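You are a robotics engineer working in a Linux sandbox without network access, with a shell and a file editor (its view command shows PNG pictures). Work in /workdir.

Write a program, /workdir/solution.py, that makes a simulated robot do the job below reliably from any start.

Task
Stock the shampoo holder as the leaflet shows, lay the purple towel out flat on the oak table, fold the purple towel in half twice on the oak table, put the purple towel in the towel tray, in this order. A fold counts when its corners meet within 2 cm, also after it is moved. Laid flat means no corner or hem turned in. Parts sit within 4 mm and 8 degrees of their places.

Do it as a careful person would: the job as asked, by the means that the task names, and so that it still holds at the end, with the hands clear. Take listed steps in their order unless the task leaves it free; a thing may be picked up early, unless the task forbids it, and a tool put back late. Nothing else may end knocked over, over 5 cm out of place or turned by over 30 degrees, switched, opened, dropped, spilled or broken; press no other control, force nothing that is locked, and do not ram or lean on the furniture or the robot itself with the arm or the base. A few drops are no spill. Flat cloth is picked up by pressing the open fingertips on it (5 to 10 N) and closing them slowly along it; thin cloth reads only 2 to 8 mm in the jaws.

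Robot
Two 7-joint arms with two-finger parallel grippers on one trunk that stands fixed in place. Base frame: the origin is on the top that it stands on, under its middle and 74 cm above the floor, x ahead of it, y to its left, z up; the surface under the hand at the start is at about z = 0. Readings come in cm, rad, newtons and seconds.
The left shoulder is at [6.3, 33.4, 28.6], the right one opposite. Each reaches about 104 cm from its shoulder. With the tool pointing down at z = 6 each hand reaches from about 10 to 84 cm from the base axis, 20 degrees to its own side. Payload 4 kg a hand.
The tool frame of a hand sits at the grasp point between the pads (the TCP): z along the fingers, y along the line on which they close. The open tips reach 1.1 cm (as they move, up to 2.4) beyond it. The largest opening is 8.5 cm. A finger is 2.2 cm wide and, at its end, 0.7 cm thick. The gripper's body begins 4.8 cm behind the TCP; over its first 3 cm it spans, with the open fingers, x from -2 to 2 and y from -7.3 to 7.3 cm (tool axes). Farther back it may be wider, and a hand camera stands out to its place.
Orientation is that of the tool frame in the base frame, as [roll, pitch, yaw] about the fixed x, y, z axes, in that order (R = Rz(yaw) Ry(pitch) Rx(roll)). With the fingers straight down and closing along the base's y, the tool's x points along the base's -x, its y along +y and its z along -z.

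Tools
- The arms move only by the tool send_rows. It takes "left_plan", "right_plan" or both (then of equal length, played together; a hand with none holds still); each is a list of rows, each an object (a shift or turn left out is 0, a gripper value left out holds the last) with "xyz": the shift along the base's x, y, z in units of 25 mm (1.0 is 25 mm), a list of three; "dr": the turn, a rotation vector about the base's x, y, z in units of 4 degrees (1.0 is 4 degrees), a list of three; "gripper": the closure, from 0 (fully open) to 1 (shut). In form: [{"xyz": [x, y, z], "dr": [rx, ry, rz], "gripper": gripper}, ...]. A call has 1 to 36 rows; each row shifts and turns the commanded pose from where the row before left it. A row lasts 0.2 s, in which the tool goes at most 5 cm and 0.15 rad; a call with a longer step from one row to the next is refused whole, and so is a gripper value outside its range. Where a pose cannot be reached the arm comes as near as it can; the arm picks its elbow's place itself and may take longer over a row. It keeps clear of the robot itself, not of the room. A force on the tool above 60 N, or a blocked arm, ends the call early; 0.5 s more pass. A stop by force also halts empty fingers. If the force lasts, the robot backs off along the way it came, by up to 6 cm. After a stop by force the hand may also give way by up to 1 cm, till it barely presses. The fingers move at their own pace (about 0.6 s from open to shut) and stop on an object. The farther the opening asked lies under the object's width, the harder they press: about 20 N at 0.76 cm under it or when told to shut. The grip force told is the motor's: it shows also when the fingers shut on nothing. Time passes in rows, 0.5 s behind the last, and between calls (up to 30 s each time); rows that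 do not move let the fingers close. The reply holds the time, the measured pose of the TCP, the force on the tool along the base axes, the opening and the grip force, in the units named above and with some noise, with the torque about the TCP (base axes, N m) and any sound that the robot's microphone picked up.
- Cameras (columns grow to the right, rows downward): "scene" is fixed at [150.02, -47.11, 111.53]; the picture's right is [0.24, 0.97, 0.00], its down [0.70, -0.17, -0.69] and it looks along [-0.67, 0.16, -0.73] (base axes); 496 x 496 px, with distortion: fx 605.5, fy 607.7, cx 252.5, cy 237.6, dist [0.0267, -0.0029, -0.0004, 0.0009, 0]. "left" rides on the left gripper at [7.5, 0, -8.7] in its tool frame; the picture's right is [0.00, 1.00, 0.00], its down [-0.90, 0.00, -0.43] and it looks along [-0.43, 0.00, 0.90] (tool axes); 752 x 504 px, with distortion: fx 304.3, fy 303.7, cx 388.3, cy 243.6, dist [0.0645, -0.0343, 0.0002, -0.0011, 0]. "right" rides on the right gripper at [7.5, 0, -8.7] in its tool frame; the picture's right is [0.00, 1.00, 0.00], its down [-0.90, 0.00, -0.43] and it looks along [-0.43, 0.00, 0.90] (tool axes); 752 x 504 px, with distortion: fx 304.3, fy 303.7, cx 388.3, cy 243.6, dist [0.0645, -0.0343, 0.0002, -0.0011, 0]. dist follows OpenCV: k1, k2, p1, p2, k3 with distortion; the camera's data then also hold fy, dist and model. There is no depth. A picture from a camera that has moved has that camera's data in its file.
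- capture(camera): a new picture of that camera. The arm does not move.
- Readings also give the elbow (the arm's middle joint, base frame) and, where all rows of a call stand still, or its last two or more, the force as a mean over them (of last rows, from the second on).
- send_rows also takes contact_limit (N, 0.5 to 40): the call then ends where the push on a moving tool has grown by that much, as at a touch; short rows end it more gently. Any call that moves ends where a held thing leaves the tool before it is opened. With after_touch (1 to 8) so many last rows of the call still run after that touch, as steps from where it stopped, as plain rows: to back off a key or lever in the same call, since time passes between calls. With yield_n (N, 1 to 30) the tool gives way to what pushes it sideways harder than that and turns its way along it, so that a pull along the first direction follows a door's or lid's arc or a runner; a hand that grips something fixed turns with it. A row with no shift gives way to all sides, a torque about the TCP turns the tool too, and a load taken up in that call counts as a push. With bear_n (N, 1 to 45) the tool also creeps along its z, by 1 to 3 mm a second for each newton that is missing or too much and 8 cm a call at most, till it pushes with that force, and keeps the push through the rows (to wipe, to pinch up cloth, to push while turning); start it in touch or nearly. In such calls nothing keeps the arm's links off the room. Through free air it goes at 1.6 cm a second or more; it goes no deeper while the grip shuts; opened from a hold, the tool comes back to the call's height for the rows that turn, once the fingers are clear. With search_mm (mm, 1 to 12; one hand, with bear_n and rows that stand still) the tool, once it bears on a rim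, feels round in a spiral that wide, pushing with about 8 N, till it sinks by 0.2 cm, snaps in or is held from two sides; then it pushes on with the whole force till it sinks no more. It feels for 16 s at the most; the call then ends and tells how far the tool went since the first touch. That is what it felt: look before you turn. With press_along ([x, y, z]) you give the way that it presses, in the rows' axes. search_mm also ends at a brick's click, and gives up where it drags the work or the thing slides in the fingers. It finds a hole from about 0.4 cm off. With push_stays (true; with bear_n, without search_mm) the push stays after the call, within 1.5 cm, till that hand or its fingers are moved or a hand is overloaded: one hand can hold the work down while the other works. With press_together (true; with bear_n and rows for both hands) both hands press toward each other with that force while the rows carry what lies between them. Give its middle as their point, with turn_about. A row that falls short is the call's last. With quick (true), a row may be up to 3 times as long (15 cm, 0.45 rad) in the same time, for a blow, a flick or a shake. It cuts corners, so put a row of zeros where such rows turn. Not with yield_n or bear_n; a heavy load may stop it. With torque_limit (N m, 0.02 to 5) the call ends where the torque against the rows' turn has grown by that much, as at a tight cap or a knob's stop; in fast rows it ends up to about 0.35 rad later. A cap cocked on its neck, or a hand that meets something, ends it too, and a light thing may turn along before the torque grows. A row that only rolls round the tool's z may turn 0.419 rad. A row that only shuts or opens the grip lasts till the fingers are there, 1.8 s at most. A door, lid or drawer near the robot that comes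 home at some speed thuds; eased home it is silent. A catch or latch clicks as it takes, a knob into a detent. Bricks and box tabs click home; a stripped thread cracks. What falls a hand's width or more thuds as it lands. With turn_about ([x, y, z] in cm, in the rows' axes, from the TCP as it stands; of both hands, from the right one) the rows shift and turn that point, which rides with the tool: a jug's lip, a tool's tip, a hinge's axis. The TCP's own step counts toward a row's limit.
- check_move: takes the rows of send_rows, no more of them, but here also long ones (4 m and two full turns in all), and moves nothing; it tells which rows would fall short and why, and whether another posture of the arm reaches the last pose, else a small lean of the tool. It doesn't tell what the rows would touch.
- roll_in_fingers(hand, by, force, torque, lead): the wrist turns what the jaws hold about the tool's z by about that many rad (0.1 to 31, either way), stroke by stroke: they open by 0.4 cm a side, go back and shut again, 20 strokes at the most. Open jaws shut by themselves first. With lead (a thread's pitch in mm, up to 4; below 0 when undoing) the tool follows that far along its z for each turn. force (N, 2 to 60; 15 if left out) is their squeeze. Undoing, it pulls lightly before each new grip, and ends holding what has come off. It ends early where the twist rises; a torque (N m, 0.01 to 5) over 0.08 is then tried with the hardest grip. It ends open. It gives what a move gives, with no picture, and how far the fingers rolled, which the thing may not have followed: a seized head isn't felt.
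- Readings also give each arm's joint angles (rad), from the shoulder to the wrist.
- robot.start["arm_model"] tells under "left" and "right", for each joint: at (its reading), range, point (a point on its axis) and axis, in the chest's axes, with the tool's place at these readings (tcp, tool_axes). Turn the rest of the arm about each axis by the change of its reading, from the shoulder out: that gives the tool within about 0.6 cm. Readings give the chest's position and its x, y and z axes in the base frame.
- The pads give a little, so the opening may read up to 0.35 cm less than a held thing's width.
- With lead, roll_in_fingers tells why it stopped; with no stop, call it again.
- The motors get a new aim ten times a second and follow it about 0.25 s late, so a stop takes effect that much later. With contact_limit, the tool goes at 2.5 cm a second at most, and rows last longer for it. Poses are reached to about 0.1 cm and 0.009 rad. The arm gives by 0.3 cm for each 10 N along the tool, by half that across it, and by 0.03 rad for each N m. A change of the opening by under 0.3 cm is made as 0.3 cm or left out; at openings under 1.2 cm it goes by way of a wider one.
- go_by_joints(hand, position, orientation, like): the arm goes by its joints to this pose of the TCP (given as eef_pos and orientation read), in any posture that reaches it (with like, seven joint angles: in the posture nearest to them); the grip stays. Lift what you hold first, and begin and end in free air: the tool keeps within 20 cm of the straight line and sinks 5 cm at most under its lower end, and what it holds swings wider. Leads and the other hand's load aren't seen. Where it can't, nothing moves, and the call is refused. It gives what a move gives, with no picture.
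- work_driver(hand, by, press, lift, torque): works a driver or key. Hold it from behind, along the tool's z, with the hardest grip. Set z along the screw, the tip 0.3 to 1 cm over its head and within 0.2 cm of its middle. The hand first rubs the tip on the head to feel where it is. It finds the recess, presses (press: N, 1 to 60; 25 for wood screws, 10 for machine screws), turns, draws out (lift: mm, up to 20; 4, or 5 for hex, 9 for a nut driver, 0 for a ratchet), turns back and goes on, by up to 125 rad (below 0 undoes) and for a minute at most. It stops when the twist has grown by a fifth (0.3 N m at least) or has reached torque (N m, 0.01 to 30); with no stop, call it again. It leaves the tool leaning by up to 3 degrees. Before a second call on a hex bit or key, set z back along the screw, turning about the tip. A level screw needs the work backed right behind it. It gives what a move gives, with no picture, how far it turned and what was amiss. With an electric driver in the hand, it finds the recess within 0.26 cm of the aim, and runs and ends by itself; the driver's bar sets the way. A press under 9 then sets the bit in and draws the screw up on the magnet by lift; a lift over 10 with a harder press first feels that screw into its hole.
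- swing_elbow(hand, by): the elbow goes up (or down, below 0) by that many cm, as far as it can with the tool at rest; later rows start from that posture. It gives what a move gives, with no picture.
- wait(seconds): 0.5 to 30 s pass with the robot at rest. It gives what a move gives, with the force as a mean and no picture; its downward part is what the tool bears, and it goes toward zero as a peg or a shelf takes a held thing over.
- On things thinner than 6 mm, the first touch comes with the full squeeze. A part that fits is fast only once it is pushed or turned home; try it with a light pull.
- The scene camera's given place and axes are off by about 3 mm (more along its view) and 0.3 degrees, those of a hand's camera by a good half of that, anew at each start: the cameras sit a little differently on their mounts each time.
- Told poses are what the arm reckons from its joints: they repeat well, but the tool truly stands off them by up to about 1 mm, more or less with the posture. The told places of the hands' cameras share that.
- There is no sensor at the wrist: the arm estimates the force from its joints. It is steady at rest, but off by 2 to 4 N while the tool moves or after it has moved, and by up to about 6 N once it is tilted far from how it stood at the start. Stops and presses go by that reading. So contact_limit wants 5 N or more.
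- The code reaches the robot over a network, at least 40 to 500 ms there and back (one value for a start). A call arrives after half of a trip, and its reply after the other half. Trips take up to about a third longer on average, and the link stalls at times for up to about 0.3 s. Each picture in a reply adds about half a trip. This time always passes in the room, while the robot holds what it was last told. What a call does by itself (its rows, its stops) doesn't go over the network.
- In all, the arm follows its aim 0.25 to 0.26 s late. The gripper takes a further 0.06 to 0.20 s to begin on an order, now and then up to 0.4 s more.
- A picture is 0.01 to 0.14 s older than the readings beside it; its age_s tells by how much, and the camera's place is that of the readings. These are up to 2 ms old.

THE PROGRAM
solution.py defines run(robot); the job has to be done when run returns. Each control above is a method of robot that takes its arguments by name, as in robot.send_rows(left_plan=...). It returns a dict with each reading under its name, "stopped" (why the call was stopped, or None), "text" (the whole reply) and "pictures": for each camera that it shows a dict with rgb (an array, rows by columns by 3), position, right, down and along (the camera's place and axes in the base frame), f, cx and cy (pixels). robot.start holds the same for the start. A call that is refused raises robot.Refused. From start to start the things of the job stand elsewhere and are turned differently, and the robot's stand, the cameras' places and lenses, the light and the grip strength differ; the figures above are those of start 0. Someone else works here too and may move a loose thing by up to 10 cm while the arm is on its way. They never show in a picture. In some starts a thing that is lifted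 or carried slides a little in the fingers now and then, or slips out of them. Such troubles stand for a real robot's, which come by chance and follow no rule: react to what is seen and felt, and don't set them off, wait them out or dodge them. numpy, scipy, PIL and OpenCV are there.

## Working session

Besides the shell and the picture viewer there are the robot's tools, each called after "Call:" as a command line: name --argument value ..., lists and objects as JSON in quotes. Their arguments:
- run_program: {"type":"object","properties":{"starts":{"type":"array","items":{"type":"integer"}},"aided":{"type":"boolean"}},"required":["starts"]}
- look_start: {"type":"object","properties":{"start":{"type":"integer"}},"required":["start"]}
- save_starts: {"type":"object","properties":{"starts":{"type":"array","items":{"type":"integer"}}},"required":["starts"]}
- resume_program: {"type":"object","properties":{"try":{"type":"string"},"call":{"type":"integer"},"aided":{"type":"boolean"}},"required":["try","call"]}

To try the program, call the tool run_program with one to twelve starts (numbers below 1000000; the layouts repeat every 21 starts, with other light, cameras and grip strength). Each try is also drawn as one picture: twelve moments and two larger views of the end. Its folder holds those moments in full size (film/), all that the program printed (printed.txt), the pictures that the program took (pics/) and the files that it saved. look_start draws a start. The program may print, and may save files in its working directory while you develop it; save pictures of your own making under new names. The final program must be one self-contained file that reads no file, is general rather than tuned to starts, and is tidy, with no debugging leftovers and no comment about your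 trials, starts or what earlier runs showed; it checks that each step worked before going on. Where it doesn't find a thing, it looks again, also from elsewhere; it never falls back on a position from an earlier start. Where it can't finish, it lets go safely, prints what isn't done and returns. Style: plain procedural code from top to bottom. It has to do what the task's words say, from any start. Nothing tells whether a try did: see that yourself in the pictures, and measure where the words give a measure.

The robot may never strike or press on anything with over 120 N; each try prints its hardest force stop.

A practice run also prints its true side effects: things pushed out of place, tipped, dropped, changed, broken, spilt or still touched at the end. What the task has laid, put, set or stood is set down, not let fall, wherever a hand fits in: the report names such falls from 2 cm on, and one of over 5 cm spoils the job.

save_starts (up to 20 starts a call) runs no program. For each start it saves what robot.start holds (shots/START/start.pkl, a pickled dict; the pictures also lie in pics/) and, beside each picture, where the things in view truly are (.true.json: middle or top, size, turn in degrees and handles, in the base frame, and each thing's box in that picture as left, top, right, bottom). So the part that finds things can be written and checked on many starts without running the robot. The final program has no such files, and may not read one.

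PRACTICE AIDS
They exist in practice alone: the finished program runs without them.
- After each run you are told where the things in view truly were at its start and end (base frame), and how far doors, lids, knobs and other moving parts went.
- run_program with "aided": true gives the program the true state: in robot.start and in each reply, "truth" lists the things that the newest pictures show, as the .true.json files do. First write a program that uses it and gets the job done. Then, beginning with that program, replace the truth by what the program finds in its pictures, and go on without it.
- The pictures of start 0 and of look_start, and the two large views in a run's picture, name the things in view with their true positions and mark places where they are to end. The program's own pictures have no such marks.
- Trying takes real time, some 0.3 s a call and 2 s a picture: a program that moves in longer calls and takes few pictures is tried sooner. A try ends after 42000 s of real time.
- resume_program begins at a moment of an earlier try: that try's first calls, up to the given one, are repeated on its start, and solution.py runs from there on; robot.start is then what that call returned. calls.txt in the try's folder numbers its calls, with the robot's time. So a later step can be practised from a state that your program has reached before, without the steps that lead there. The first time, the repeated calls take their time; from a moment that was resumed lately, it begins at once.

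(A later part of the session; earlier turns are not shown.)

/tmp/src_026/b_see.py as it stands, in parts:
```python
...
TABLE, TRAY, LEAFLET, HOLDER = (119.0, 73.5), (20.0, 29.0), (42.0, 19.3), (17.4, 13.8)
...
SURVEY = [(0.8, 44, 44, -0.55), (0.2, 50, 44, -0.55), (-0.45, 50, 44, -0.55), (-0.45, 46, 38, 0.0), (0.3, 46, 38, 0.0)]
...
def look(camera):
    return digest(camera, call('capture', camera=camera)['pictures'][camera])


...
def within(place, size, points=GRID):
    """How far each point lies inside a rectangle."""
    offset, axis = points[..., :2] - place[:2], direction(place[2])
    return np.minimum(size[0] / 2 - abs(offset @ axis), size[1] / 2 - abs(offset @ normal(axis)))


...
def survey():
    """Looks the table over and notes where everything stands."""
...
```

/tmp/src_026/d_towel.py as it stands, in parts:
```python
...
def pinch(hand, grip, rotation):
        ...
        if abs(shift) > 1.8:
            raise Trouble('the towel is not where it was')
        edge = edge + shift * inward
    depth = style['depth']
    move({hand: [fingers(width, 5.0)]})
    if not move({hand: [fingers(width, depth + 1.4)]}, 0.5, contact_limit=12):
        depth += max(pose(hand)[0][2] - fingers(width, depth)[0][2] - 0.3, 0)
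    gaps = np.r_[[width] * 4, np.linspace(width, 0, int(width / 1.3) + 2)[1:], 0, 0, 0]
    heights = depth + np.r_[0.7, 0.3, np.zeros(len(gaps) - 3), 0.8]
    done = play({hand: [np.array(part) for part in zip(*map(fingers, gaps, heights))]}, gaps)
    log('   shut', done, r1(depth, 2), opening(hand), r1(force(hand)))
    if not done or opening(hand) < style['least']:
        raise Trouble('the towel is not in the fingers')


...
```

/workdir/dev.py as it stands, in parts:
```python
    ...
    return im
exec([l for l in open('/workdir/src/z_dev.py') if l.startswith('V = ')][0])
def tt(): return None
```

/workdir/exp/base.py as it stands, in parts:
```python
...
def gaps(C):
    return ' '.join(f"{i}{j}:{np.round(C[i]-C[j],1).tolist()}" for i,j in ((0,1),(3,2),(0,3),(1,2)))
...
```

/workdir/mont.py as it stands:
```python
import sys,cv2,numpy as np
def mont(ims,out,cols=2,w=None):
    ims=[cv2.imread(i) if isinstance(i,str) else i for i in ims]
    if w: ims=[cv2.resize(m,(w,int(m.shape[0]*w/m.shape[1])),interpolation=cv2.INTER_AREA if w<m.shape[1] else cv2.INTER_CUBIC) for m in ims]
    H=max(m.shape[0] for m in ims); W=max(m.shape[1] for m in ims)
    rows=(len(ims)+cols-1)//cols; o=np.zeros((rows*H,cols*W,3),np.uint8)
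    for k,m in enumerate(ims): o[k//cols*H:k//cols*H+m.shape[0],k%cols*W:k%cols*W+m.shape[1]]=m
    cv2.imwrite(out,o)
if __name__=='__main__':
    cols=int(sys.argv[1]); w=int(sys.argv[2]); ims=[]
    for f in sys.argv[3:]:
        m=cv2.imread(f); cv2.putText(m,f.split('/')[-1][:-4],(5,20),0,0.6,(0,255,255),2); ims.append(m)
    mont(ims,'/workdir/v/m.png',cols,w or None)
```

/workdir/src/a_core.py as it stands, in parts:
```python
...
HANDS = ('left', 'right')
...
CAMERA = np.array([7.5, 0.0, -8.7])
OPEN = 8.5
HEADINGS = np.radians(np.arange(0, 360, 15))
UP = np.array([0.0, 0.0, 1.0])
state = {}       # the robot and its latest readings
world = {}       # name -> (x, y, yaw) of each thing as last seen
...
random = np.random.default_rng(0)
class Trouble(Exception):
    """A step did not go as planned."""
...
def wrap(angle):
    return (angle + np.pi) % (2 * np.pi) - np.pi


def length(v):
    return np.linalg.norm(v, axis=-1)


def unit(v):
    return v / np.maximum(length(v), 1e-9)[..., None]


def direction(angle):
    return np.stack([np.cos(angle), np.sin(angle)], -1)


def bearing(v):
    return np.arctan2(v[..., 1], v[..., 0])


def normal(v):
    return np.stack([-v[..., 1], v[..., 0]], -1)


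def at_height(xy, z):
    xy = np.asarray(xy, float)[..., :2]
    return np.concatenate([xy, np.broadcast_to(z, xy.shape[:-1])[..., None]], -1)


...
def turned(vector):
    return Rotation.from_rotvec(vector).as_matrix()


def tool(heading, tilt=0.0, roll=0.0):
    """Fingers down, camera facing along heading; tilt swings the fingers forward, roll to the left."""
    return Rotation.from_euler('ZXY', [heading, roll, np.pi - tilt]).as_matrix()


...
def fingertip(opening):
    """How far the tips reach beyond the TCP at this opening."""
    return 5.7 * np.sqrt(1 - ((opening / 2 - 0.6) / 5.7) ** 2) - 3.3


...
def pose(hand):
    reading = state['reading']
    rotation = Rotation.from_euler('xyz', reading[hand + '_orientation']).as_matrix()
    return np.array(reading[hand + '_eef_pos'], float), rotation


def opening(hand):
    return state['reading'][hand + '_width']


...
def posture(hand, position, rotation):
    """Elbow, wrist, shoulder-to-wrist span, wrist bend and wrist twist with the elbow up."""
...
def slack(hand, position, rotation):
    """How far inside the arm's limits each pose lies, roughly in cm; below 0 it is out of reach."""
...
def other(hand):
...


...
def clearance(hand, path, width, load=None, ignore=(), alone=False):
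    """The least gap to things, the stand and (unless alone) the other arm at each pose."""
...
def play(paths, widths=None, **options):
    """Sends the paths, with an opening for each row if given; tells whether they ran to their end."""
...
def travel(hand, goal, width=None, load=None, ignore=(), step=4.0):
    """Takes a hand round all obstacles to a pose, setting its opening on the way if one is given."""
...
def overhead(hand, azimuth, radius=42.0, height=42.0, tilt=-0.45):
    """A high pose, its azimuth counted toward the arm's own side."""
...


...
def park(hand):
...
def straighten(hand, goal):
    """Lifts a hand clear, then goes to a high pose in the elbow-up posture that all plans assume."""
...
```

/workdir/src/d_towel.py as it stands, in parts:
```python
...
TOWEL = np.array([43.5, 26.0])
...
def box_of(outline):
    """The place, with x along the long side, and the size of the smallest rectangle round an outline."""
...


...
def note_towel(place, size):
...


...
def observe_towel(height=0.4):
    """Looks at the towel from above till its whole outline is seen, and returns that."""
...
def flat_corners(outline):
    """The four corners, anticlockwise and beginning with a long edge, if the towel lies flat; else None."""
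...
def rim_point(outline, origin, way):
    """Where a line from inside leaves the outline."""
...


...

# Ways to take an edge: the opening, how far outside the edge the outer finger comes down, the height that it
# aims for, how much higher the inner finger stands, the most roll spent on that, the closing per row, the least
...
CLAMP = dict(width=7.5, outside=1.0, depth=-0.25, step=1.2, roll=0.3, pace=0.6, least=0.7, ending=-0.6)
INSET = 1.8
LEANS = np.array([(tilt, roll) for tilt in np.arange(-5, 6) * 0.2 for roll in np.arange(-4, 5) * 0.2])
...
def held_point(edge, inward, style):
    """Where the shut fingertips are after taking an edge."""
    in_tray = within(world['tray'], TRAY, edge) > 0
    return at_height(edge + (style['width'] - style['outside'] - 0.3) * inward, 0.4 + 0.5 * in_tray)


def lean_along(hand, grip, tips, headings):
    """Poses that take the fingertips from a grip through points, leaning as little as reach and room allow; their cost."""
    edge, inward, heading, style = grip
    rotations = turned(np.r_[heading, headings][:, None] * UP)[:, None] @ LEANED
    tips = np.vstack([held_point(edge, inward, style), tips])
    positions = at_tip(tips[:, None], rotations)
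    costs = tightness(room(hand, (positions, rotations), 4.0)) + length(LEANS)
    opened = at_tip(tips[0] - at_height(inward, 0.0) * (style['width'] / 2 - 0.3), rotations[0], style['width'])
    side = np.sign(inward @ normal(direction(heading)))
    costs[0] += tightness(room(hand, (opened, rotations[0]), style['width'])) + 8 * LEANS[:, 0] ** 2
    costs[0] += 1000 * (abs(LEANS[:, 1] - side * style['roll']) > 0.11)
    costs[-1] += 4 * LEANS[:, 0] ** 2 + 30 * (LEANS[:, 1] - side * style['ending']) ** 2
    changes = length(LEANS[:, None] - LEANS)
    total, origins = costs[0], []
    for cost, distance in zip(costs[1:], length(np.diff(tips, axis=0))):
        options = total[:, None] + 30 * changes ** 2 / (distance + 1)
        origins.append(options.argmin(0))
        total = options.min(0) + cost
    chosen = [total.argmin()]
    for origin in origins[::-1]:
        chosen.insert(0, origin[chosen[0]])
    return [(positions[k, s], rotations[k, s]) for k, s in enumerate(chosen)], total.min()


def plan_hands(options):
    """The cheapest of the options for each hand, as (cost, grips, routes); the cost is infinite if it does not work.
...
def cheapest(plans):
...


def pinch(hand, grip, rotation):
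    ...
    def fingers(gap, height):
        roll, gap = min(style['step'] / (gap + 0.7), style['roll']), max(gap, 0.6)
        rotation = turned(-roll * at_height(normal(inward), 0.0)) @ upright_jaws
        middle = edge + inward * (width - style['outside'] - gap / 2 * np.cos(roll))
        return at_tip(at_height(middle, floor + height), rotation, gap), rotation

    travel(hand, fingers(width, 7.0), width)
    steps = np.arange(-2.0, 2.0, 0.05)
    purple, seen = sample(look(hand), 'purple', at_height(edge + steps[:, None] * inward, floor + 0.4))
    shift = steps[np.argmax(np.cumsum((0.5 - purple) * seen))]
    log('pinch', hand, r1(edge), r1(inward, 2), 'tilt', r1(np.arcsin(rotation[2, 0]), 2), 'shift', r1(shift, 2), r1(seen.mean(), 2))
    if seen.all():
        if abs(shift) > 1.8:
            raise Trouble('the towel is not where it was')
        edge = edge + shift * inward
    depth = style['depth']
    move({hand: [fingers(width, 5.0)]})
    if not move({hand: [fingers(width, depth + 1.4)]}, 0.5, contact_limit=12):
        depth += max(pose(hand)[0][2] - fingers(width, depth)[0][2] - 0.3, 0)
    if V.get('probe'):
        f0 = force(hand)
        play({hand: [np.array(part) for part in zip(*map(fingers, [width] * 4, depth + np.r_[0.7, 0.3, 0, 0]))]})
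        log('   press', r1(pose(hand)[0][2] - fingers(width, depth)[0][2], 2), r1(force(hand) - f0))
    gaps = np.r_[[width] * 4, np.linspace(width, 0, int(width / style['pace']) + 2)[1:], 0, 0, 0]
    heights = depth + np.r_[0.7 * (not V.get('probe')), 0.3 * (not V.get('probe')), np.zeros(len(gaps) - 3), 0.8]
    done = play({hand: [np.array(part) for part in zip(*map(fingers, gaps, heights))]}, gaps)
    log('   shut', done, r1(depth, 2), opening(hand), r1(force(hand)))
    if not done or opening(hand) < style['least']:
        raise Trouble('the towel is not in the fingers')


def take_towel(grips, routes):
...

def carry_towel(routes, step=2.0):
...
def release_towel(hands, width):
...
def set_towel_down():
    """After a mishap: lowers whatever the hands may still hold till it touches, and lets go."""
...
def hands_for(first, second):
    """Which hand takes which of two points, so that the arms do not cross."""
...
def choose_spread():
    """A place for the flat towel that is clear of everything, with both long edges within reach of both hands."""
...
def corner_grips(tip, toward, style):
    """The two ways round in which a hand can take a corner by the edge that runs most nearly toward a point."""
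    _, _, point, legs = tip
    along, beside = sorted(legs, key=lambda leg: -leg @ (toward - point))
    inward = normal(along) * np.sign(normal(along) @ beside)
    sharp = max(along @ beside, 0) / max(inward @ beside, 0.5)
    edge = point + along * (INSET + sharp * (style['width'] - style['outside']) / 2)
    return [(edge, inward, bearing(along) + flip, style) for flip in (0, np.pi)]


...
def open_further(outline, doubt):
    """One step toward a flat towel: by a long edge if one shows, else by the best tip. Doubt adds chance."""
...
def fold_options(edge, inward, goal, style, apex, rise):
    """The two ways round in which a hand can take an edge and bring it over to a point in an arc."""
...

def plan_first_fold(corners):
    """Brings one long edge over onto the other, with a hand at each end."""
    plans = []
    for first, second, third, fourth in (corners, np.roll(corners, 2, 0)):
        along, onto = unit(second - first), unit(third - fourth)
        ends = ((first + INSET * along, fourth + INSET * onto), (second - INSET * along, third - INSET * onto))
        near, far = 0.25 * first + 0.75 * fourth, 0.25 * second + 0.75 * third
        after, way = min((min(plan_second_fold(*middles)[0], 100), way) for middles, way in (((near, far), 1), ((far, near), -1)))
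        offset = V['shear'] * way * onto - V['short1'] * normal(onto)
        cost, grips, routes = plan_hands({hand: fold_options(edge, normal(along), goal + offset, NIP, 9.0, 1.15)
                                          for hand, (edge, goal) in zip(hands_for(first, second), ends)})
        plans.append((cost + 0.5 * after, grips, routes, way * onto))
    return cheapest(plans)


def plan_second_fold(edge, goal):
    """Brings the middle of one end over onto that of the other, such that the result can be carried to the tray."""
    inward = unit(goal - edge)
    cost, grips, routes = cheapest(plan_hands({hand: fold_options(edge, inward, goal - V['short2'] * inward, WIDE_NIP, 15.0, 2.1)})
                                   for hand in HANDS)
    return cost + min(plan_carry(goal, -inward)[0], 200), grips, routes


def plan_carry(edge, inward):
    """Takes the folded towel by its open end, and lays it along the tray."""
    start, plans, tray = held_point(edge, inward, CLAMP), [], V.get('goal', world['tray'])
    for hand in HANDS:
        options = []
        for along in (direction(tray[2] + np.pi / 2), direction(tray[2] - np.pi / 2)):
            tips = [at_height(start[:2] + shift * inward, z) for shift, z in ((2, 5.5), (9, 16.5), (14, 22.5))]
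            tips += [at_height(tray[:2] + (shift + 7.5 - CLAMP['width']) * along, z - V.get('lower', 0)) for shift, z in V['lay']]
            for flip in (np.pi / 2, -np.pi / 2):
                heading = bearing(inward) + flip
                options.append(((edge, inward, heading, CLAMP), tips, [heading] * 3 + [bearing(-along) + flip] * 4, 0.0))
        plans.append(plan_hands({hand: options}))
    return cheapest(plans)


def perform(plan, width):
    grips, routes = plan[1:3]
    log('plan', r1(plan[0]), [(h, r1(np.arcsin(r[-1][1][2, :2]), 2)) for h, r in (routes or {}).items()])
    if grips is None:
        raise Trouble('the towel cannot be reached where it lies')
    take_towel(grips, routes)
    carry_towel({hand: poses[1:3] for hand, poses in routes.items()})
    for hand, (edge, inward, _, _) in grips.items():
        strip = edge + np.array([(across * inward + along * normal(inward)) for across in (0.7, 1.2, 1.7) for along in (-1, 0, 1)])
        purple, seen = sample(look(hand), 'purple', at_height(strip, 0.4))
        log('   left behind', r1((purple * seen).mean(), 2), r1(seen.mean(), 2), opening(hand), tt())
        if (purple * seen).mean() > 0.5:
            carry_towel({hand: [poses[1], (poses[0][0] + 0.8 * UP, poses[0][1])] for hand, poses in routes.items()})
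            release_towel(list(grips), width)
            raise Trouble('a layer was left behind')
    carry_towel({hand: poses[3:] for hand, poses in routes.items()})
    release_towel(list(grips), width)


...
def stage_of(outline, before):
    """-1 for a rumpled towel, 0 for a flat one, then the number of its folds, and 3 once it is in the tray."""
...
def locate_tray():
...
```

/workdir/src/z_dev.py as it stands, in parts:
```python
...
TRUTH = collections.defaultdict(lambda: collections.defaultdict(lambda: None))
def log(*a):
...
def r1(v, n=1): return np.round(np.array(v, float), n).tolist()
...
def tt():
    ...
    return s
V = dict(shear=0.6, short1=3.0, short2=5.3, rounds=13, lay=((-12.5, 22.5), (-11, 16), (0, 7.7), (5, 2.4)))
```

View /workdir/v/m1.png

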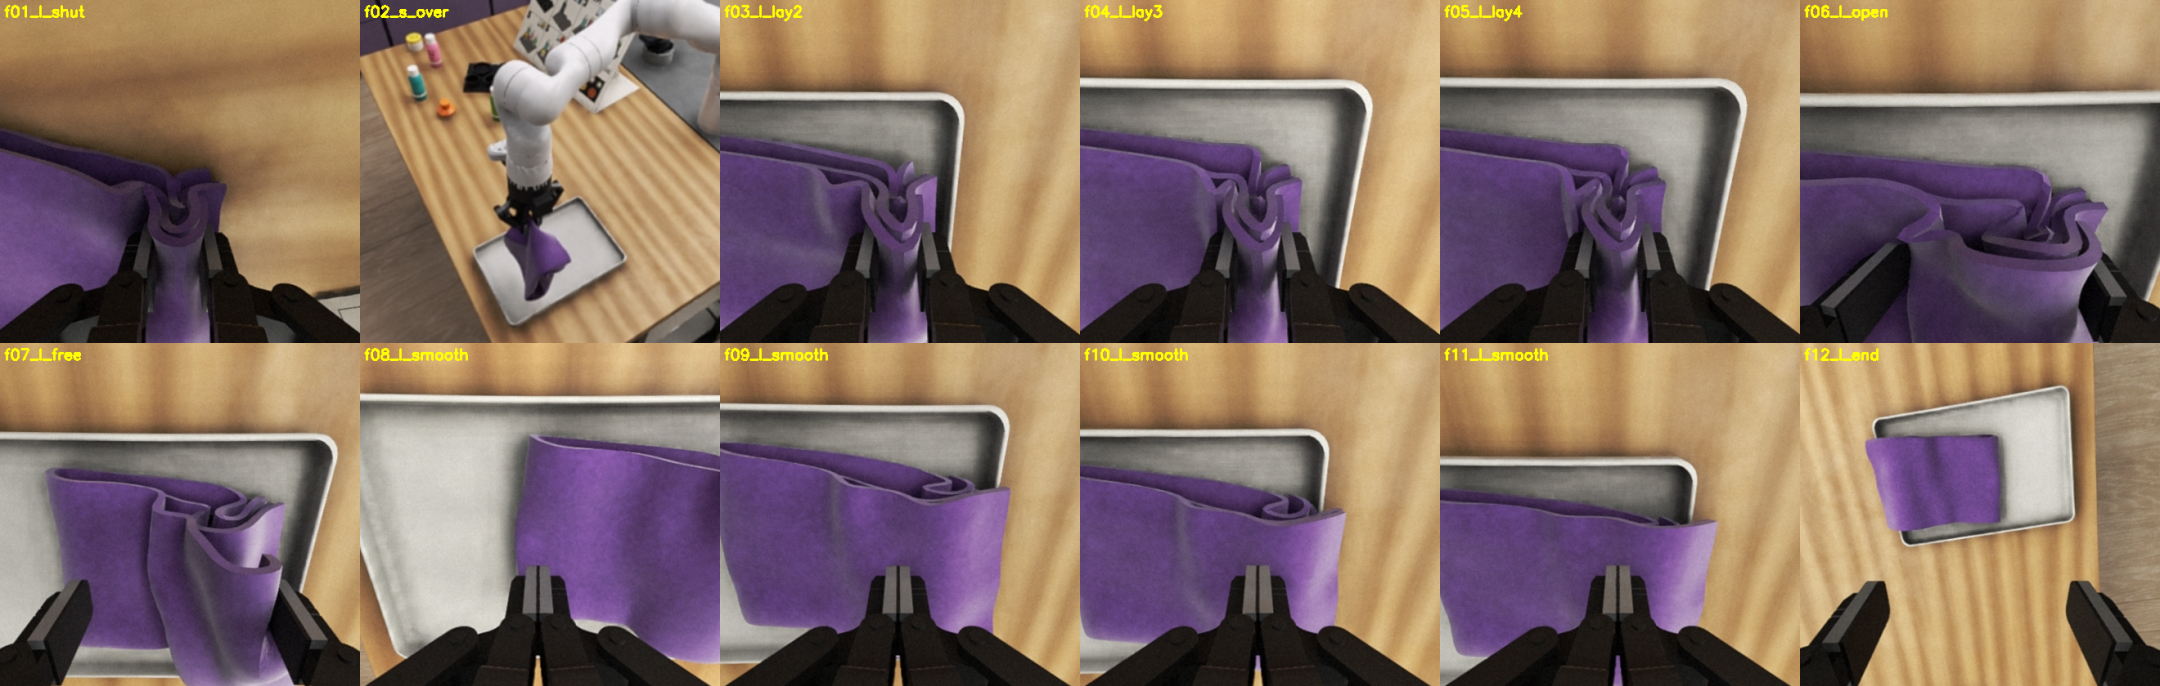

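```bash
cd /workdir && cp -r src /tmp/src_052 && python3 - <<'EOF'
s=open('src/d_towel.py').read()
old=s[s.index("# Ways to take an edge"):s.index("INSET = 1.8")]
new='''# Ways to take an edge: the opening, the finger that stays (1 inner, -1 outer) and how far inside the edge it stands,
# the height that the lower finger aims for, how much higher the inner finger is, the most roll spent on that, the
# closing per row, the least reading of a good grip, the roll at letting go, and the height of the edge.
NIP = dict(width=4.0, stays=1, pin=3.5, depth=-0.1, step=0.19, roll=0.08, pace=1.0, least=0.1, ending=0.0, top=0.4)
WIDE_NIP = dict(width=6.0, stays=1, pin=5.2, depth=-0.2, step=0.7, roll=0.3, pace=0.6, least=0.6, ending=-0.6, top=0.4)
RIDGE = dict(width=8.0, stays=-1, pin=1.3, depth=1.1, step=0.0, roll=0.0, pace=0.5, least=1.5, ending=0.0, top=1.6)
TUG = dict(width=5.5, stays=1, pin=4.8, depth=-0.15, step=1.3, roll=0.3, pace=0.6, least=0.7, ending=0.3, top=1.5)
'''
s=s.replace(old,new)
s=s.replace("(style['width'] - style['outside'] - 0.3) * inward","(style['pin'] - 0.3 * style['stays']) * inward")
s=s.replace("at_height(inward, 0.0) * (style['width'] / 2 - 0.3), rotations[0]","at_height(inward, 0.0) * style['stays'] * (style['width'] / 2 - 0.3), rotations[0]")
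s=s.replace("middle = edge + inward * (width - style['outside'] - gap / 2 * np.cos(roll))","middle = edge + inward * (style['pin'] - style['stays'] * gap / 2 * np.cos(roll))")
s=s.replace("at_height(edge + steps[:, None] * inward, floor + 0.4))","at_height(edge + steps[:, None] * inward, floor + style['top']))")
s=s.replace("sharp * (style['width'] - style['outside']) / 2","sharp * style['pin'] / 2")
a=s.index("    if V.get('probe'):"); b=s.index("    gaps = np.r_[[width] * 4")
s=s[:a]+s[b:]
s=s.replace("np.r_[0.7 * (not V.get('probe')), 0.3 * (not V.get('probe')), np.zeros","np.r_[0.7, 0.3, np.zeros")
a=s.index("def plan_first_fold"); b=s.index("def perform")
s=s[:a]+'''def plan_first_fold(corners):
    """Brings one long edge over onto the other, with a hand at each end; also gives the ways to the open end and side."""
    plans = []
    for first, second, third, fourth in (corners, np.roll(corners, 2, 0)):
        along, onto = unit(second - first), unit(third - fourth)
        ends = ((first + INSET * along, fourth + INSET * onto), (second - INSET * along, third - INSET * onto))
        after, way = min((min(plan_second_fold(*pair, normal(onto))[0], 100), way) for pair, way in (((fourth, third), 1), ((third, fourth), -1)))
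        offset = V['shear'] * way * onto - V['short1'] * normal(onto)
        cost, grips, routes = plan_hands({hand: fold_options(edge, normal(along), goal + offset, NIP, 9.0, 1.15)
                                          for hand, (edge, goal) in zip(hands_for(first, second), ends)})
        plans.append((cost + 0.5 * after, grips, routes, np.array([way * onto, normal(onto)])))
    return cheapest(plans)


def plan_second_fold(corner, goal, side):
    """Brings one end over onto the other, given their open corners, such that the result can be carried to the tray."""
    inward = unit(goal - corner)
    edge, onto = corner - V['v2'] * side, goal - (V['v2'] - V['side2']) * side - V['short2'] * inward
    cost, grips, routes = cheapest(plan_hands({hand: fold_options(edge, inward, onto, WIDE_NIP, 15.0, 2.1)}) for hand in HANDS)
    return cost + min(plan_carry(goal, np.array([inward, side]))[0], 200), grips, routes


def plan_carry(corner, ways):
    """Pinches a ridge beside the open corner, so that all layers are held there, and trails the towel along the tray."""
    edge, tray, plans = corner - V['v3'] * ways[1], world['tray'], []
    start = held_point(edge, -ways[0], RIDGE)[:2]
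    for along in (direction(tray[2] + np.pi / 2), direction(tray[2] - np.pi / 2)):
        swing = bearing(along) - bearing(ways[0])
        laid = ways @ turned(swing * UP)[:2, :2].T
        tips = [at_height(start + shift @ ways, z) for *shift, z in ((-1, 0, 5), (-5, -1.5, 13), (-8, -2.5, 22))]
        tips += [at_height(tray[:2] + np.add(shift, V['at']) @ laid, z) for *shift, z in V['lay']]
        options = [((edge, -ways[0], heading, RIDGE), tips, [heading] * 3 + [heading + swing] * len(V['lay']), 0.0)
                   for heading in bearing(ways[0]) + np.array([1, -1]) * np.pi / 2]
        cost, grips, routes = cheapest(plan_hands({hand: options}) for hand in HANDS)
        plans.append((cost + min(plan_tug(tray[:2] + (-5.5, 0.5) @ laid, along)[0], 100), grips, routes, laid))
    return cheapest(plans)


def plan_tug(edge, inward):
    """Draws the folded end back along the tray, which pulls the ridge out of all layers."""
    tips = [at_height(held_point(edge, inward, TUG)[:2] - shift * inward, 1.3) for shift in (1.0, V['pull'])]
    options = [((edge, inward, heading, TUG), tips, [heading] * 2, 0.0) for heading in bearing(inward) + np.array([1, -1]) * np.pi / 2]
    return cheapest(plan_hands({hand: options}) for hand in HANDS)


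def own_ways(ways):
    """The towel's axes as last seen, pointing like the given ones."""
    axes = direction(world['towel'][2] + np.arange(4) * np.pi / 2)
    return axes[np.argmax(ways @ axes.T, 1)]


def corner_of(outline, ways):
    """Where the rim lines that face these two ways meet."""
    centre, reach = world['towel'][:2], ((outline - world['towel'][:2]) @ ways.T).max(0)
    rims = [rim_point(outline, centre + (reach[1 - k] - 4) * ways[1 - k], ways[k]) for k in (0, 1)]
    return centre + ((rims - centre) * ways).sum(1) @ ways


HANGING = np.array([(0, 0, 2.4, drop, radius) for drop, radius in ((3, 6.0), (7, 6.5), (11, 5.5))])


'''+s[b:]
open('src/d_towel.py','w').write(s)
z=open('src/z_dev.py').read()
z=z[:z.index("V = dict(")]+"V = dict(shear=0.9, short1=3.0, short2=5.1, v2=6.7, side2=0.0, v3=3.2, pull=7.0, at=(8.3, 2.6), rounds=13,\n         lay=((-16, -5, 22), (-15, -4.8, 15), (-5, -1.8, 8), (-1, -0.4, 4.6), (1.8, 0.4, 4.3), (0.2, 0, 2.6), (0, 0, 1.9)))\n"
open('src/z_dev.py','w').write(z)
EOF
cat > exp/n1.py <<'EOF'
import json
def corners_now():
    tt(); return np.array(TRUTH['purple towel']['own_corners'])
LOOKS = np.array([tool(h, t, r) for h in HEADINGS for t in np.arange(-1.0, 0.7, 0.2) for r in (-0.4, 0, 0.4)])
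LENS = np.array([(0, 1, 0), (-0.9, 0, -0.43), (-0.43, 0, 0.9)])
def look_from(eye, target):
    x, y, z = (((target - eye) @ LOOKS) @ LENS.T).T
    rot = LOOKS[(abs(x) < 0.8 * z) & (y > -0.5 * z) & (y < 0)]; pos = eye - rot @ CAMERA; best = (0, None)
    for h in HANDS:
        r = np.minimum.reduce([slack(h, pos, rot), clearance(h, (pos, rot), OPEN, alone=True) - 1.5, pos[:, 2] - 5])
        tw = abs(posture(h, pos, rot)[4] - posture(h, *pose(h))[4])
        sc = np.where(r > 0, 10 + 2 * np.minimum(r, 1.5) - 0.5 * tw + rot[:, 2, 2] * -1 - 0.05 * length(pos - pose(h)[0]), 0)
        if len(sc) and sc.max() > best[0]: best = (sc.max(), h, (pos[sc.argmax()], rot[sc.argmax()]))
    if best[1] is None: return None
    park(other(best[1])); travel(best[1], best[2], OPEN); tt(); return look(best[1])
def pictures(tag, corner, ways, lay, spec):
    floor = 0.45 * (within(world['tray'], TRAY, corner) > 0); got = {}
    for az, el, d in spec:
        az, el = np.radians([az, el]); t = at_height(corner - 0.5 * ways.sum(0), floor + 1.0)
        try:
            if look_from(t + d * at_height(np.cos(el) * direction(az) @ ways, np.sin(el)), t): got[f'{np.degrees(az):.0f}_{np.degrees(el):.0f}'] = state['shots']
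        except Trouble as e: log('view', e)
    log('PICS', json.dumps(dict(tag=tag, corner=r1(corner, 2), ways=r1(ways, 4), lay=[int(i) for i in lay], shots=got, floor=float(floor))))
def back_to_table(outline, ways):
    style = dict(TUG, ending=0.0); edge = rim_point(outline, world['towel'][:2], -ways[0]); start = held_point(edge, ways[0], style)[:2]; H = 17.5; plans = []
    for to in (direction(world['spread'][2]), -direction(world['spread'][2])):
        swing = bearing(to) - bearing(ways[0]); end = world['spread'][:2] - (H - 11 + 2) * to
        tips = [at_height(start + s * ways[0], z) for s, z in ((0.5, 4.5), (H - 8, H - 4), (H - 3, H + 6))]
        tips += [at_height(end + s * to, z) for s, z in ((H + 4, H + 6), (H + 2, H + 2), (H - 4, H - 3), (3, 5.5), (0, 2.4))]
        for h in HANDS:
            plans.append(plan_hands({h: [((edge, ways[0], f, style), tips, [f] * 3 + [f + swing] * 5, 0.0) for f in bearing(ways[0]) + np.array([1, -1]) * np.pi / 2]}) + (swing, end + (H - 11) * to))
    plan = cheapest(plans)
    if plan[1] is None: raise Trouble('no way back')
    h = list(plan[1])[0]; R = plan[2][h]; take_towel(*plan[1:3]); carry_towel({h: R[1:4]}); travel(h, R[4], load=HANGING, ignore=['towel'], step=2.5); carry_towel({h: R[5:]}); release_towel([h], 6.0)
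    ways = ways @ turned(plan[3] * UP)[:2, :2].T; note_towel(np.r_[plan[4], bearing(ways[0])], TOWEL / 2); return ways
def run(robot):
    state.update(robot=robot, reading=robot.start, setbacks=0, aided=bool(robot.start.get('truth')))
    for t in robot.start.get('truth') or []: TRUTH[t['name']] = t
    pick = np.random.default_rng(int(abs(robot.start['pictures']['scene']['position'][0]) * 1e4))
    try:
        for h in HANDS: straighten(h, overhead(h, *SURVEY[0]))
        survey(); locate_tray(); choose_spread(); state['lays'] = []; rounds = 0
        while state['reading']['clock'] < 720:
            try:
                outline = observe_towel(); corners = flat_corners(outline)
                if corners is None:
                    open_further(outline, min(0.12 * max(rounds - 2, 0), 0.7)); rounds += 1
                    continue
                rounds = 0; C0 = corners_now(); V.update(v2=float(pick.choice([4.5, 6.7])))
                plan = plan_first_fold(corners); perform(plan, 5.5)
                outline = observe_towel(0.9); C1 = corners_now(); stage_of(outline, 0); ways = own_ways(plan[3])
                top = [i for i in range(4) if length(C1[i] - C0[i]) > 10]
                perform(plan_second_fold(corner_of(outline, ways * [[-1], [1]]), corner_of(outline, ways), ways[1]), 6.5); w = state['laid']
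                note_towel(world['towel'] + np.r_[TOWEL[0] / 4 * ways[0], 0], TOWEL / 2); state['lays'] = [world['towel'][None, :2]] * 3
                outline = observe_towel(1.4); C = corners_now(); stage_of(outline, 1); ways = own_ways(ways)
                moved = [i for i in range(4) if length(C[i] - C1[i]) > 15]
                if len(moved) != 2 or len(top) != 2 or len(set(moved) & set(top)) != 1: log('ODD'); continue
                lay = [[i for i in range(4) if (i in moved) == a and (i in top) == b][0] for a, b in ((0, 0), (0, 1), (1, 1), (1, 0))]
                log('FOLD', json.dumps(dict(v2=V['v2'], w=w, ways=r1(ways, 4), C=[r1(c[lay], 2) for c in (C0, C1, C)])))
                while length(C[:, None, :2] - C[:, :2]).max() < 5.5 and C[:, 2].max() < 3.5 and state['reading']['clock'] < 830:
                    corner = corner_of(outline, ways)
                    pictures('table', corner, ways, lay, ((45, 89, 18), (45, 60, 17), (45, 33, 19), (0, 28, 19), (90, 28, 19)))
                    P = dict(stays=int(pick.choice([1, -1])), v3=float(pick.choice([2.6, 3.3])), tw=float(pick.choice([5.0, 6.5])), tv=float(pick.choice([0.0, 2.5])), rel=int(pick.choice([0, 1])))
                    RIDGE.update(stays=P['stays'], pin=1.3 if P['stays'] < 0 else 9.3); TUG.update(width=P['tw'], pin=P['tw'] - 0.7); V.update(v3=P['v3'], at=(8.3, 5.8 - P['v3']))
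                    cost, grips, routes, laid = plan_carry(corner, ways); log('carry plan', r1(cost))
                    if grips is None: raise Trouble('no carry')
                    h = list(grips)[0]; R = routes[h]; rec = dict(P, hand=h, C=[], w=[], lean=[], top=[], tag=[])
                    def mark(tag, ways):
                        c = corners_now()[lay]; rec['C'].append(r1(np.c_[(c[:, :2] - c[0, :2]) @ ways.T, c[:, 2]], 2)); rec['w'].append(opening(h)); rec['lean'].append(r1(ways @ pose(h)[1][:2, 2], 2)); rec['top'].append(TRUTH['purple towel']['top_z']); rec['tag'].append(tag)
                    try:
                        mark('start', ways); take_towel(grips, routes); mark('shut', ways); carry_towel({h: R[1:4]}, 1.5)
                        travel(h, R[4], load=HANGING, ignore=['towel'], step=2.5); carry_towel({h: R[5:8]}, 1.2); carry_towel({h: R[8:]}, 0.6); mark('down', laid)
                        if P['rel']:
                            p, r = pose(h); gaps = np.r_[np.linspace(2.5, 8.0, 7), 8.0, 8.0, 8.0]
                            pts = [p + at_height(-(g - 1.8) / 2 * laid[0], 0.3 * (g - 1.8) - 2.4 + fingertip(g)) for g in gaps[:7]]
                            pts += [pts[-1] + at_height(a * laid[0], z) for a, z in ((0.8, 1), (1.0, 3.5), (1.0, 7))]
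                            play({h: (np.array(pts), np.array([r] * 10))}, gaps)
                        else: release_towel([h], 8.5)
                        mark('free', laid); note_towel(np.r_[world['tray'][:2], bearing(laid[0])], TOWEL / 2); outline = observe_towel(1.9); ways = laid
                        rec['box'] = [r1(box_of(outline)[1], 1)]; rec['yaw'] = [r1(wrap(2 * (world['towel'][2] - bearing(laid[0]))) / 2, 2)]
                        line = corner_of(outline, laid) - (6.7 - P['tv']) * laid[1] - 9 * laid[0]; edge = rim_point(outline, line, -laid[0])
                        rec['spine'] = r1(laid @ (edge - world['tray'][:2]), 1)
                        cost, grips, routes = plan_tug(edge, laid[0])
                        if grips is None: raise Trouble('no tug')
                        h = list(grips)[0]; take_towel(grips, routes); mark('tshut', laid); carry_towel({h: routes[h][1:]}, 0.8); mark('pulled', laid); release_towel([h], P['tw'] + 0.5)
                        outline = observe_towel(1.9); ways = own_ways(laid); mark('end', ways); rec['box'].append(r1(box_of(outline)[1], 1)); rec['yaw'].append(r1(wrap(2 * (world['towel'][2] - bearing(laid[0]))) / 2, 2))
                        rec['corner'] = r1(laid @ (corner_of(outline, ways) - world['tray'][:2]), 1); rec['in'] = r1(within(world['tray'], TRAY, outline).min()); rec['open'] = TRUTH['purple towel']['lies_open']
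                    finally: log('REC', json.dumps(rec))
                    pictures('tray', corner_of(outline, ways), ways, lay, ((45, 89, 18), (45, 60, 17), (90, 40, 19)))
                    if state['reading']['clock'] > 770: break
                    ways = back_to_table(outline, ways); outline = observe_towel(1.4); C = corners_now(); ways = own_ways(ways)
            except Trouble as t:
                log('TROUBLE', t); set_towel_down()
    except Exception: log(traceback.format_exc())
EOF
cat dev.py; cat t_tr.py | head -30
```

```text
import pickle,glob,sys,time
import os
_src=''.join(open('/workdir/src/'+f).read() for f in sorted(os.listdir('/workdir/src')) if f[0] in 'abcde' and f.endswith('.py'))
exec(_src)
from mont import mont
def log(*a): print(*a)
def r1(v,n=1): return np.round(np.array(v,float),n).tolist()
TN={'shampoo bottle':'small shampoo bottle','rinse bottle':'small rinse bottle','tonic bottle':'scalp tonic bottle','mask tub':'small mask tub','scalp brush':'scalp brush'}
def shot(run,n):
    d=pickle.load(open(glob.glob(f'/workdir/runs/{run}*/shot{n:03d}.pkl')[0],'rb'))
    d['rgb']=cv2.imdecode(d['png'],1); state.clear(); state.update(d['state']); state['reading']=d['reading']
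    world.clear(); world.update(d['world']); blocks.clear(); blocks.update(d['blocks']); frames.clear(); frames.update(d.get('frames',{})); stocked.clear(); stocked.update(d.get('stocked',()))
    v=digest(d['name'],d); v['rgb']=d['rgb']; v['T']=d['truth']; return v
def show(v,pts=(),crop=None,scale=1,col=(0,0,255)):
    im=cv2.resize(v['rgb'][...,::-1],None,fx=scale,fy=scale,interpolation=cv2.INTER_CUBIC)
    for p in project(v,np.array(pts)) if len(pts) else []: cv2.circle(im,tuple(np.round((p+0.5)*scale-0.5).astype(int).tolist()),1,col,-1)
    if crop is not None:
        c=project(v,np.array(crop[0],float))*scale; h=crop[1]*scale
        im=cv2.getRectSubPix(im,(2*h,2*h),(float(c[0]),float(c[1])))
    return im
exec([l for l in open('/workdir/src/z_dev.py') if l.startswith('V = ')][0])
def tt(): return None
from dev import *
exec(open('exp/k0.py').read())
W=pickle.load(open('worlds.pkl','rb'))
for k in sorted(W):
    world.clear(); world.update(W[k]['world']); blocks.clear(); blocks.update(W[k]['blocks']); state['reading']=W[k]['reading']
    tray=world['tray']; out=[]
    for h in HANDS:
        for e in (1,-1):
            axis=e*direction(tray[2]+np.pi/2); edge=tray[:2]+11*axis
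            f=lambda r:max(room(h,jaws(edge,-axis,bearing(normal(axis))+fl,3,4.0,r,1.5),4.0) for fl in (0,np.pi))
            v=max(room(h,(at_tip(at_height(edge-3*axis+s*3*normal(axis),1.7),tool(bearing(axis)+fl),6.0),tool(bearing(axis)+fl)),6.0) for fl in (0,np.pi) for s in (1,-1))
            out.append(f'{h[0]}{e:+d}: {v:5.1f} {f(0.6):5.1f} {f(0.9):5.1f}')
    print(f'{k:2d}',' | '.join(out))
```

```bash
cd /workdir && ls && wc -l src/* && cat build.sh && cat dev.py && cat src/z_dev.py
```

```text
__pycache__
build.sh
ca.py
cb.py
cc.py
colstat.py
crop.py
dev.py
exp
fa.py
fm.py
la.py
lg.sh
lib0.py
maps.py
mont.py
pa.py
pics
queue.json
res.py
runs
shots
solution.py
src
start0
sv.py
t_col.py
t_core.py
t_dim.py
t_dim2.py
t_dim3.py
t_elb.py
t_f.py
t_f2.py
t_hand.py
t_hold.py
t_hold2.py
t_hold3.py
t_k4.py
t_k9.py
t_leaf.py
t_nad.py
t_or.py
t_see.py
t_see2.py
t_slide.py
t_sp.py
t_sv.py
t_sv2.py
t_tr.py
t_tw.py
t_tw2.py
t_tw3.py
t_v.py
tab.py
tw.py
v
worlds.pkl
worlds.py
  364 src/a_core.py
  367 src/b_see.py
  351 src/c_stock.py
  586 src/d_towel.py
   53 src/z_dev.py
 1721 total
#!/bin/bash
cd /workdir; cat src/[a-e]_*.py src/z_dev.py "$@" > solution.py; python3 -m py_compile solution.py && wc -l solution.py
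import pickle,glob,sys,time
import os
_src=''.join(open('/workdir/src/'+f).read() for f in sorted(os.listdir('/workdir/src')) if f[0] in 'abcde' and f.endswith('.py'))
exec(_src)
from mont import mont
def log(*a): print(*a)
def r1(v,n=1): return np.round(np.array(v,float),n).tolist()
TN={'shampoo bottle':'small shampoo bottle','rinse bottle':'small rinse bottle','tonic bottle':'scalp tonic bottle','mask tub':'small mask tub','scalp brush':'scalp brush'}
def shot(run,n):
    d=pickle.load(open(glob.glob(f'/workdir/runs/{run}*/shot{n:03d}.pkl')[0],'rb'))
    d['rgb']=cv2.imdecode(d['png'],1); state.clear(); state.update(d['state']); state['reading']=d['reading']
    world.clear(); world.update(d['world']); blocks.clear(); blocks.update(d['blocks']); frames.clear(); frames.update(d.get('frames',{})); stocked.clear(); stocked.update(d.get('stocked',()))
    v=digest(d['name'],d); v['rgb']=d['rgb']; v['T']=d['truth']; return v
def show(v,pts=(),crop=None,scale=1,col=(0,0,255)):
    im=cv2.resize(v['rgb'][...,::-1],None,fx=scale,fy=scale,interpolation=cv2.INTER_CUBIC)
    for p in project(v,np.array(pts)) if len(pts) else []: cv2.circle(im,tuple(np.round((p+0.5)*scale-0.5).astype(int).tolist()),1,col,-1)
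    if crop is not None:
        c=project(v,np.array(crop[0],float))*scale; h=crop[1]*scale
        im=cv2.getRectSubPix(im,(2*h,2*h),(float(c[0]),float(c[1])))
    return im
exec([l for l in open('/workdir/src/z_dev.py') if l.startswith('V = ')][0])
def tt(): return None


# ---- development hooks
import builtins, pickle, time, traceback
_log = open('log.txt', 'a')
import collections
TRUTH = collections.defaultdict(lambda: collections.defaultdict(lambda: None))
def log(*a):
    builtins.print(f"[{state.get('reading', {}).get('clock', 0):.0f}]", *a, file=_log); _log.flush()
def r1(v, n=1): return np.round(np.array(v, float), n).tolist()
_call = call
def call(control, **arguments):
    r = _call(control, **arguments)
    state['calls'] = state.get('calls', 0) + 1
    for t in r.get('truth') or []: TRUTH[t['name']] = t
    if control != 'check_move':
        for l in r['text'].split('\n'):
            k = l.split(':')[0]
            if not (k in ('clock', 'chest position', 'chest axes', 'taken', 'stops so far', 'hardest press of base, trunk or arm so far') or k.split('_', 1)[-1] in ('eef_pos', 'orientation', 'force', 'torque', 'width', 'finger_force', 'joint angles', 'elbow', 'mean force') or 'joints allow' in k or control == 'capture'):
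                log('   >', state['calls'], l[:200])
    return r
TN = {'shampoo bottle': 'small shampoo bottle', 'rinse bottle': 'small rinse bottle', 'tonic bottle': 'scalp tonic bottle', 'mask tub': 'small mask tub', 'scalp brush': 'scalp brush'}
def tr(name):
    t = TRUTH.get(TN.get(name, name), {})
    return [t.get('centre')] + [(k, v) for k, v in t.items() if k not in ('name', 'centre', 'box', 'size', 'yaw')]
def true_seat(name):
    t = TRUTH.get('shampoo holder')
    return state.get('aided') and r1(placed(np.array([*t['centre'][:2], np.radians(t['yaw'])]), PARTS[name]['seat']), 2)
_digest = digest
def digest(camera, picture):
    v = _digest(camera, picture)
    state['shots'] = n = state.get('shots', 0) + 1
    keep = {k: picture[k] for k in picture if k != 'rgb'}
    pickle.dump(dict(keep, name=camera, png=cv2.imencode('.png', np.asarray(picture['rgb']))[1], truth={k: dict(v) for k, v in TRUTH.items()}, world=dict(world), blocks=dict(blocks), frames=dict(frames), stocked=set(stocked),
                     state={k: x for k, x in state.items() if k not in ('robot', 'reading')},
                     reading={k: x for k, x in state['reading'].items() if k not in ('pictures', 'truth')}), open(f'shot{n:03d}.pkl', 'wb'))
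    log('   shot', n, camera, 'call', state.get('calls'))
    return v
def rel(hand, name):
    if not state.get('aided'): return None
    call('check_move', left_plan=[{}])
    P, R = pose(hand)
    return r1((np.array(TRUTH[TN[name]]['centre']) - P) @ R, 2), tr(name)
import collections
def tt():
    if not state.get('aided'): return None
    call('check_move', left_plan=[{}])
    t = TRUTH['purple towel']; C = np.array(t['own_corners'])
    s = f"T {t['own_corners']} open {t['lies_open']} top {t['top_z']}"
    if t['lies_open'] < 0.56: s += ' gaps ' + ' '.join(f"{i}{j}:{length((C[i] - C[j])[:2]):.1f}" for i, j in ((0, 1), (3, 2), (0, 3), (1, 2), (0, 2), (1, 3)))
    return s
V = dict(shear=0.9, short1=3.0, short2=5.1, v2=6.7, side2=0.0, v3=3.2, pull=7.0, at=(8.3, 2.6), rounds=13,
         lay=((-16, -5, 22), (-15, -4.8, 15), (-5, -1.8, 8), (-1, -0.4, 4.6), (1.8, 0.4, 4.3), (0.2, 0, 2.6), (0, 0, 1.9)))
```

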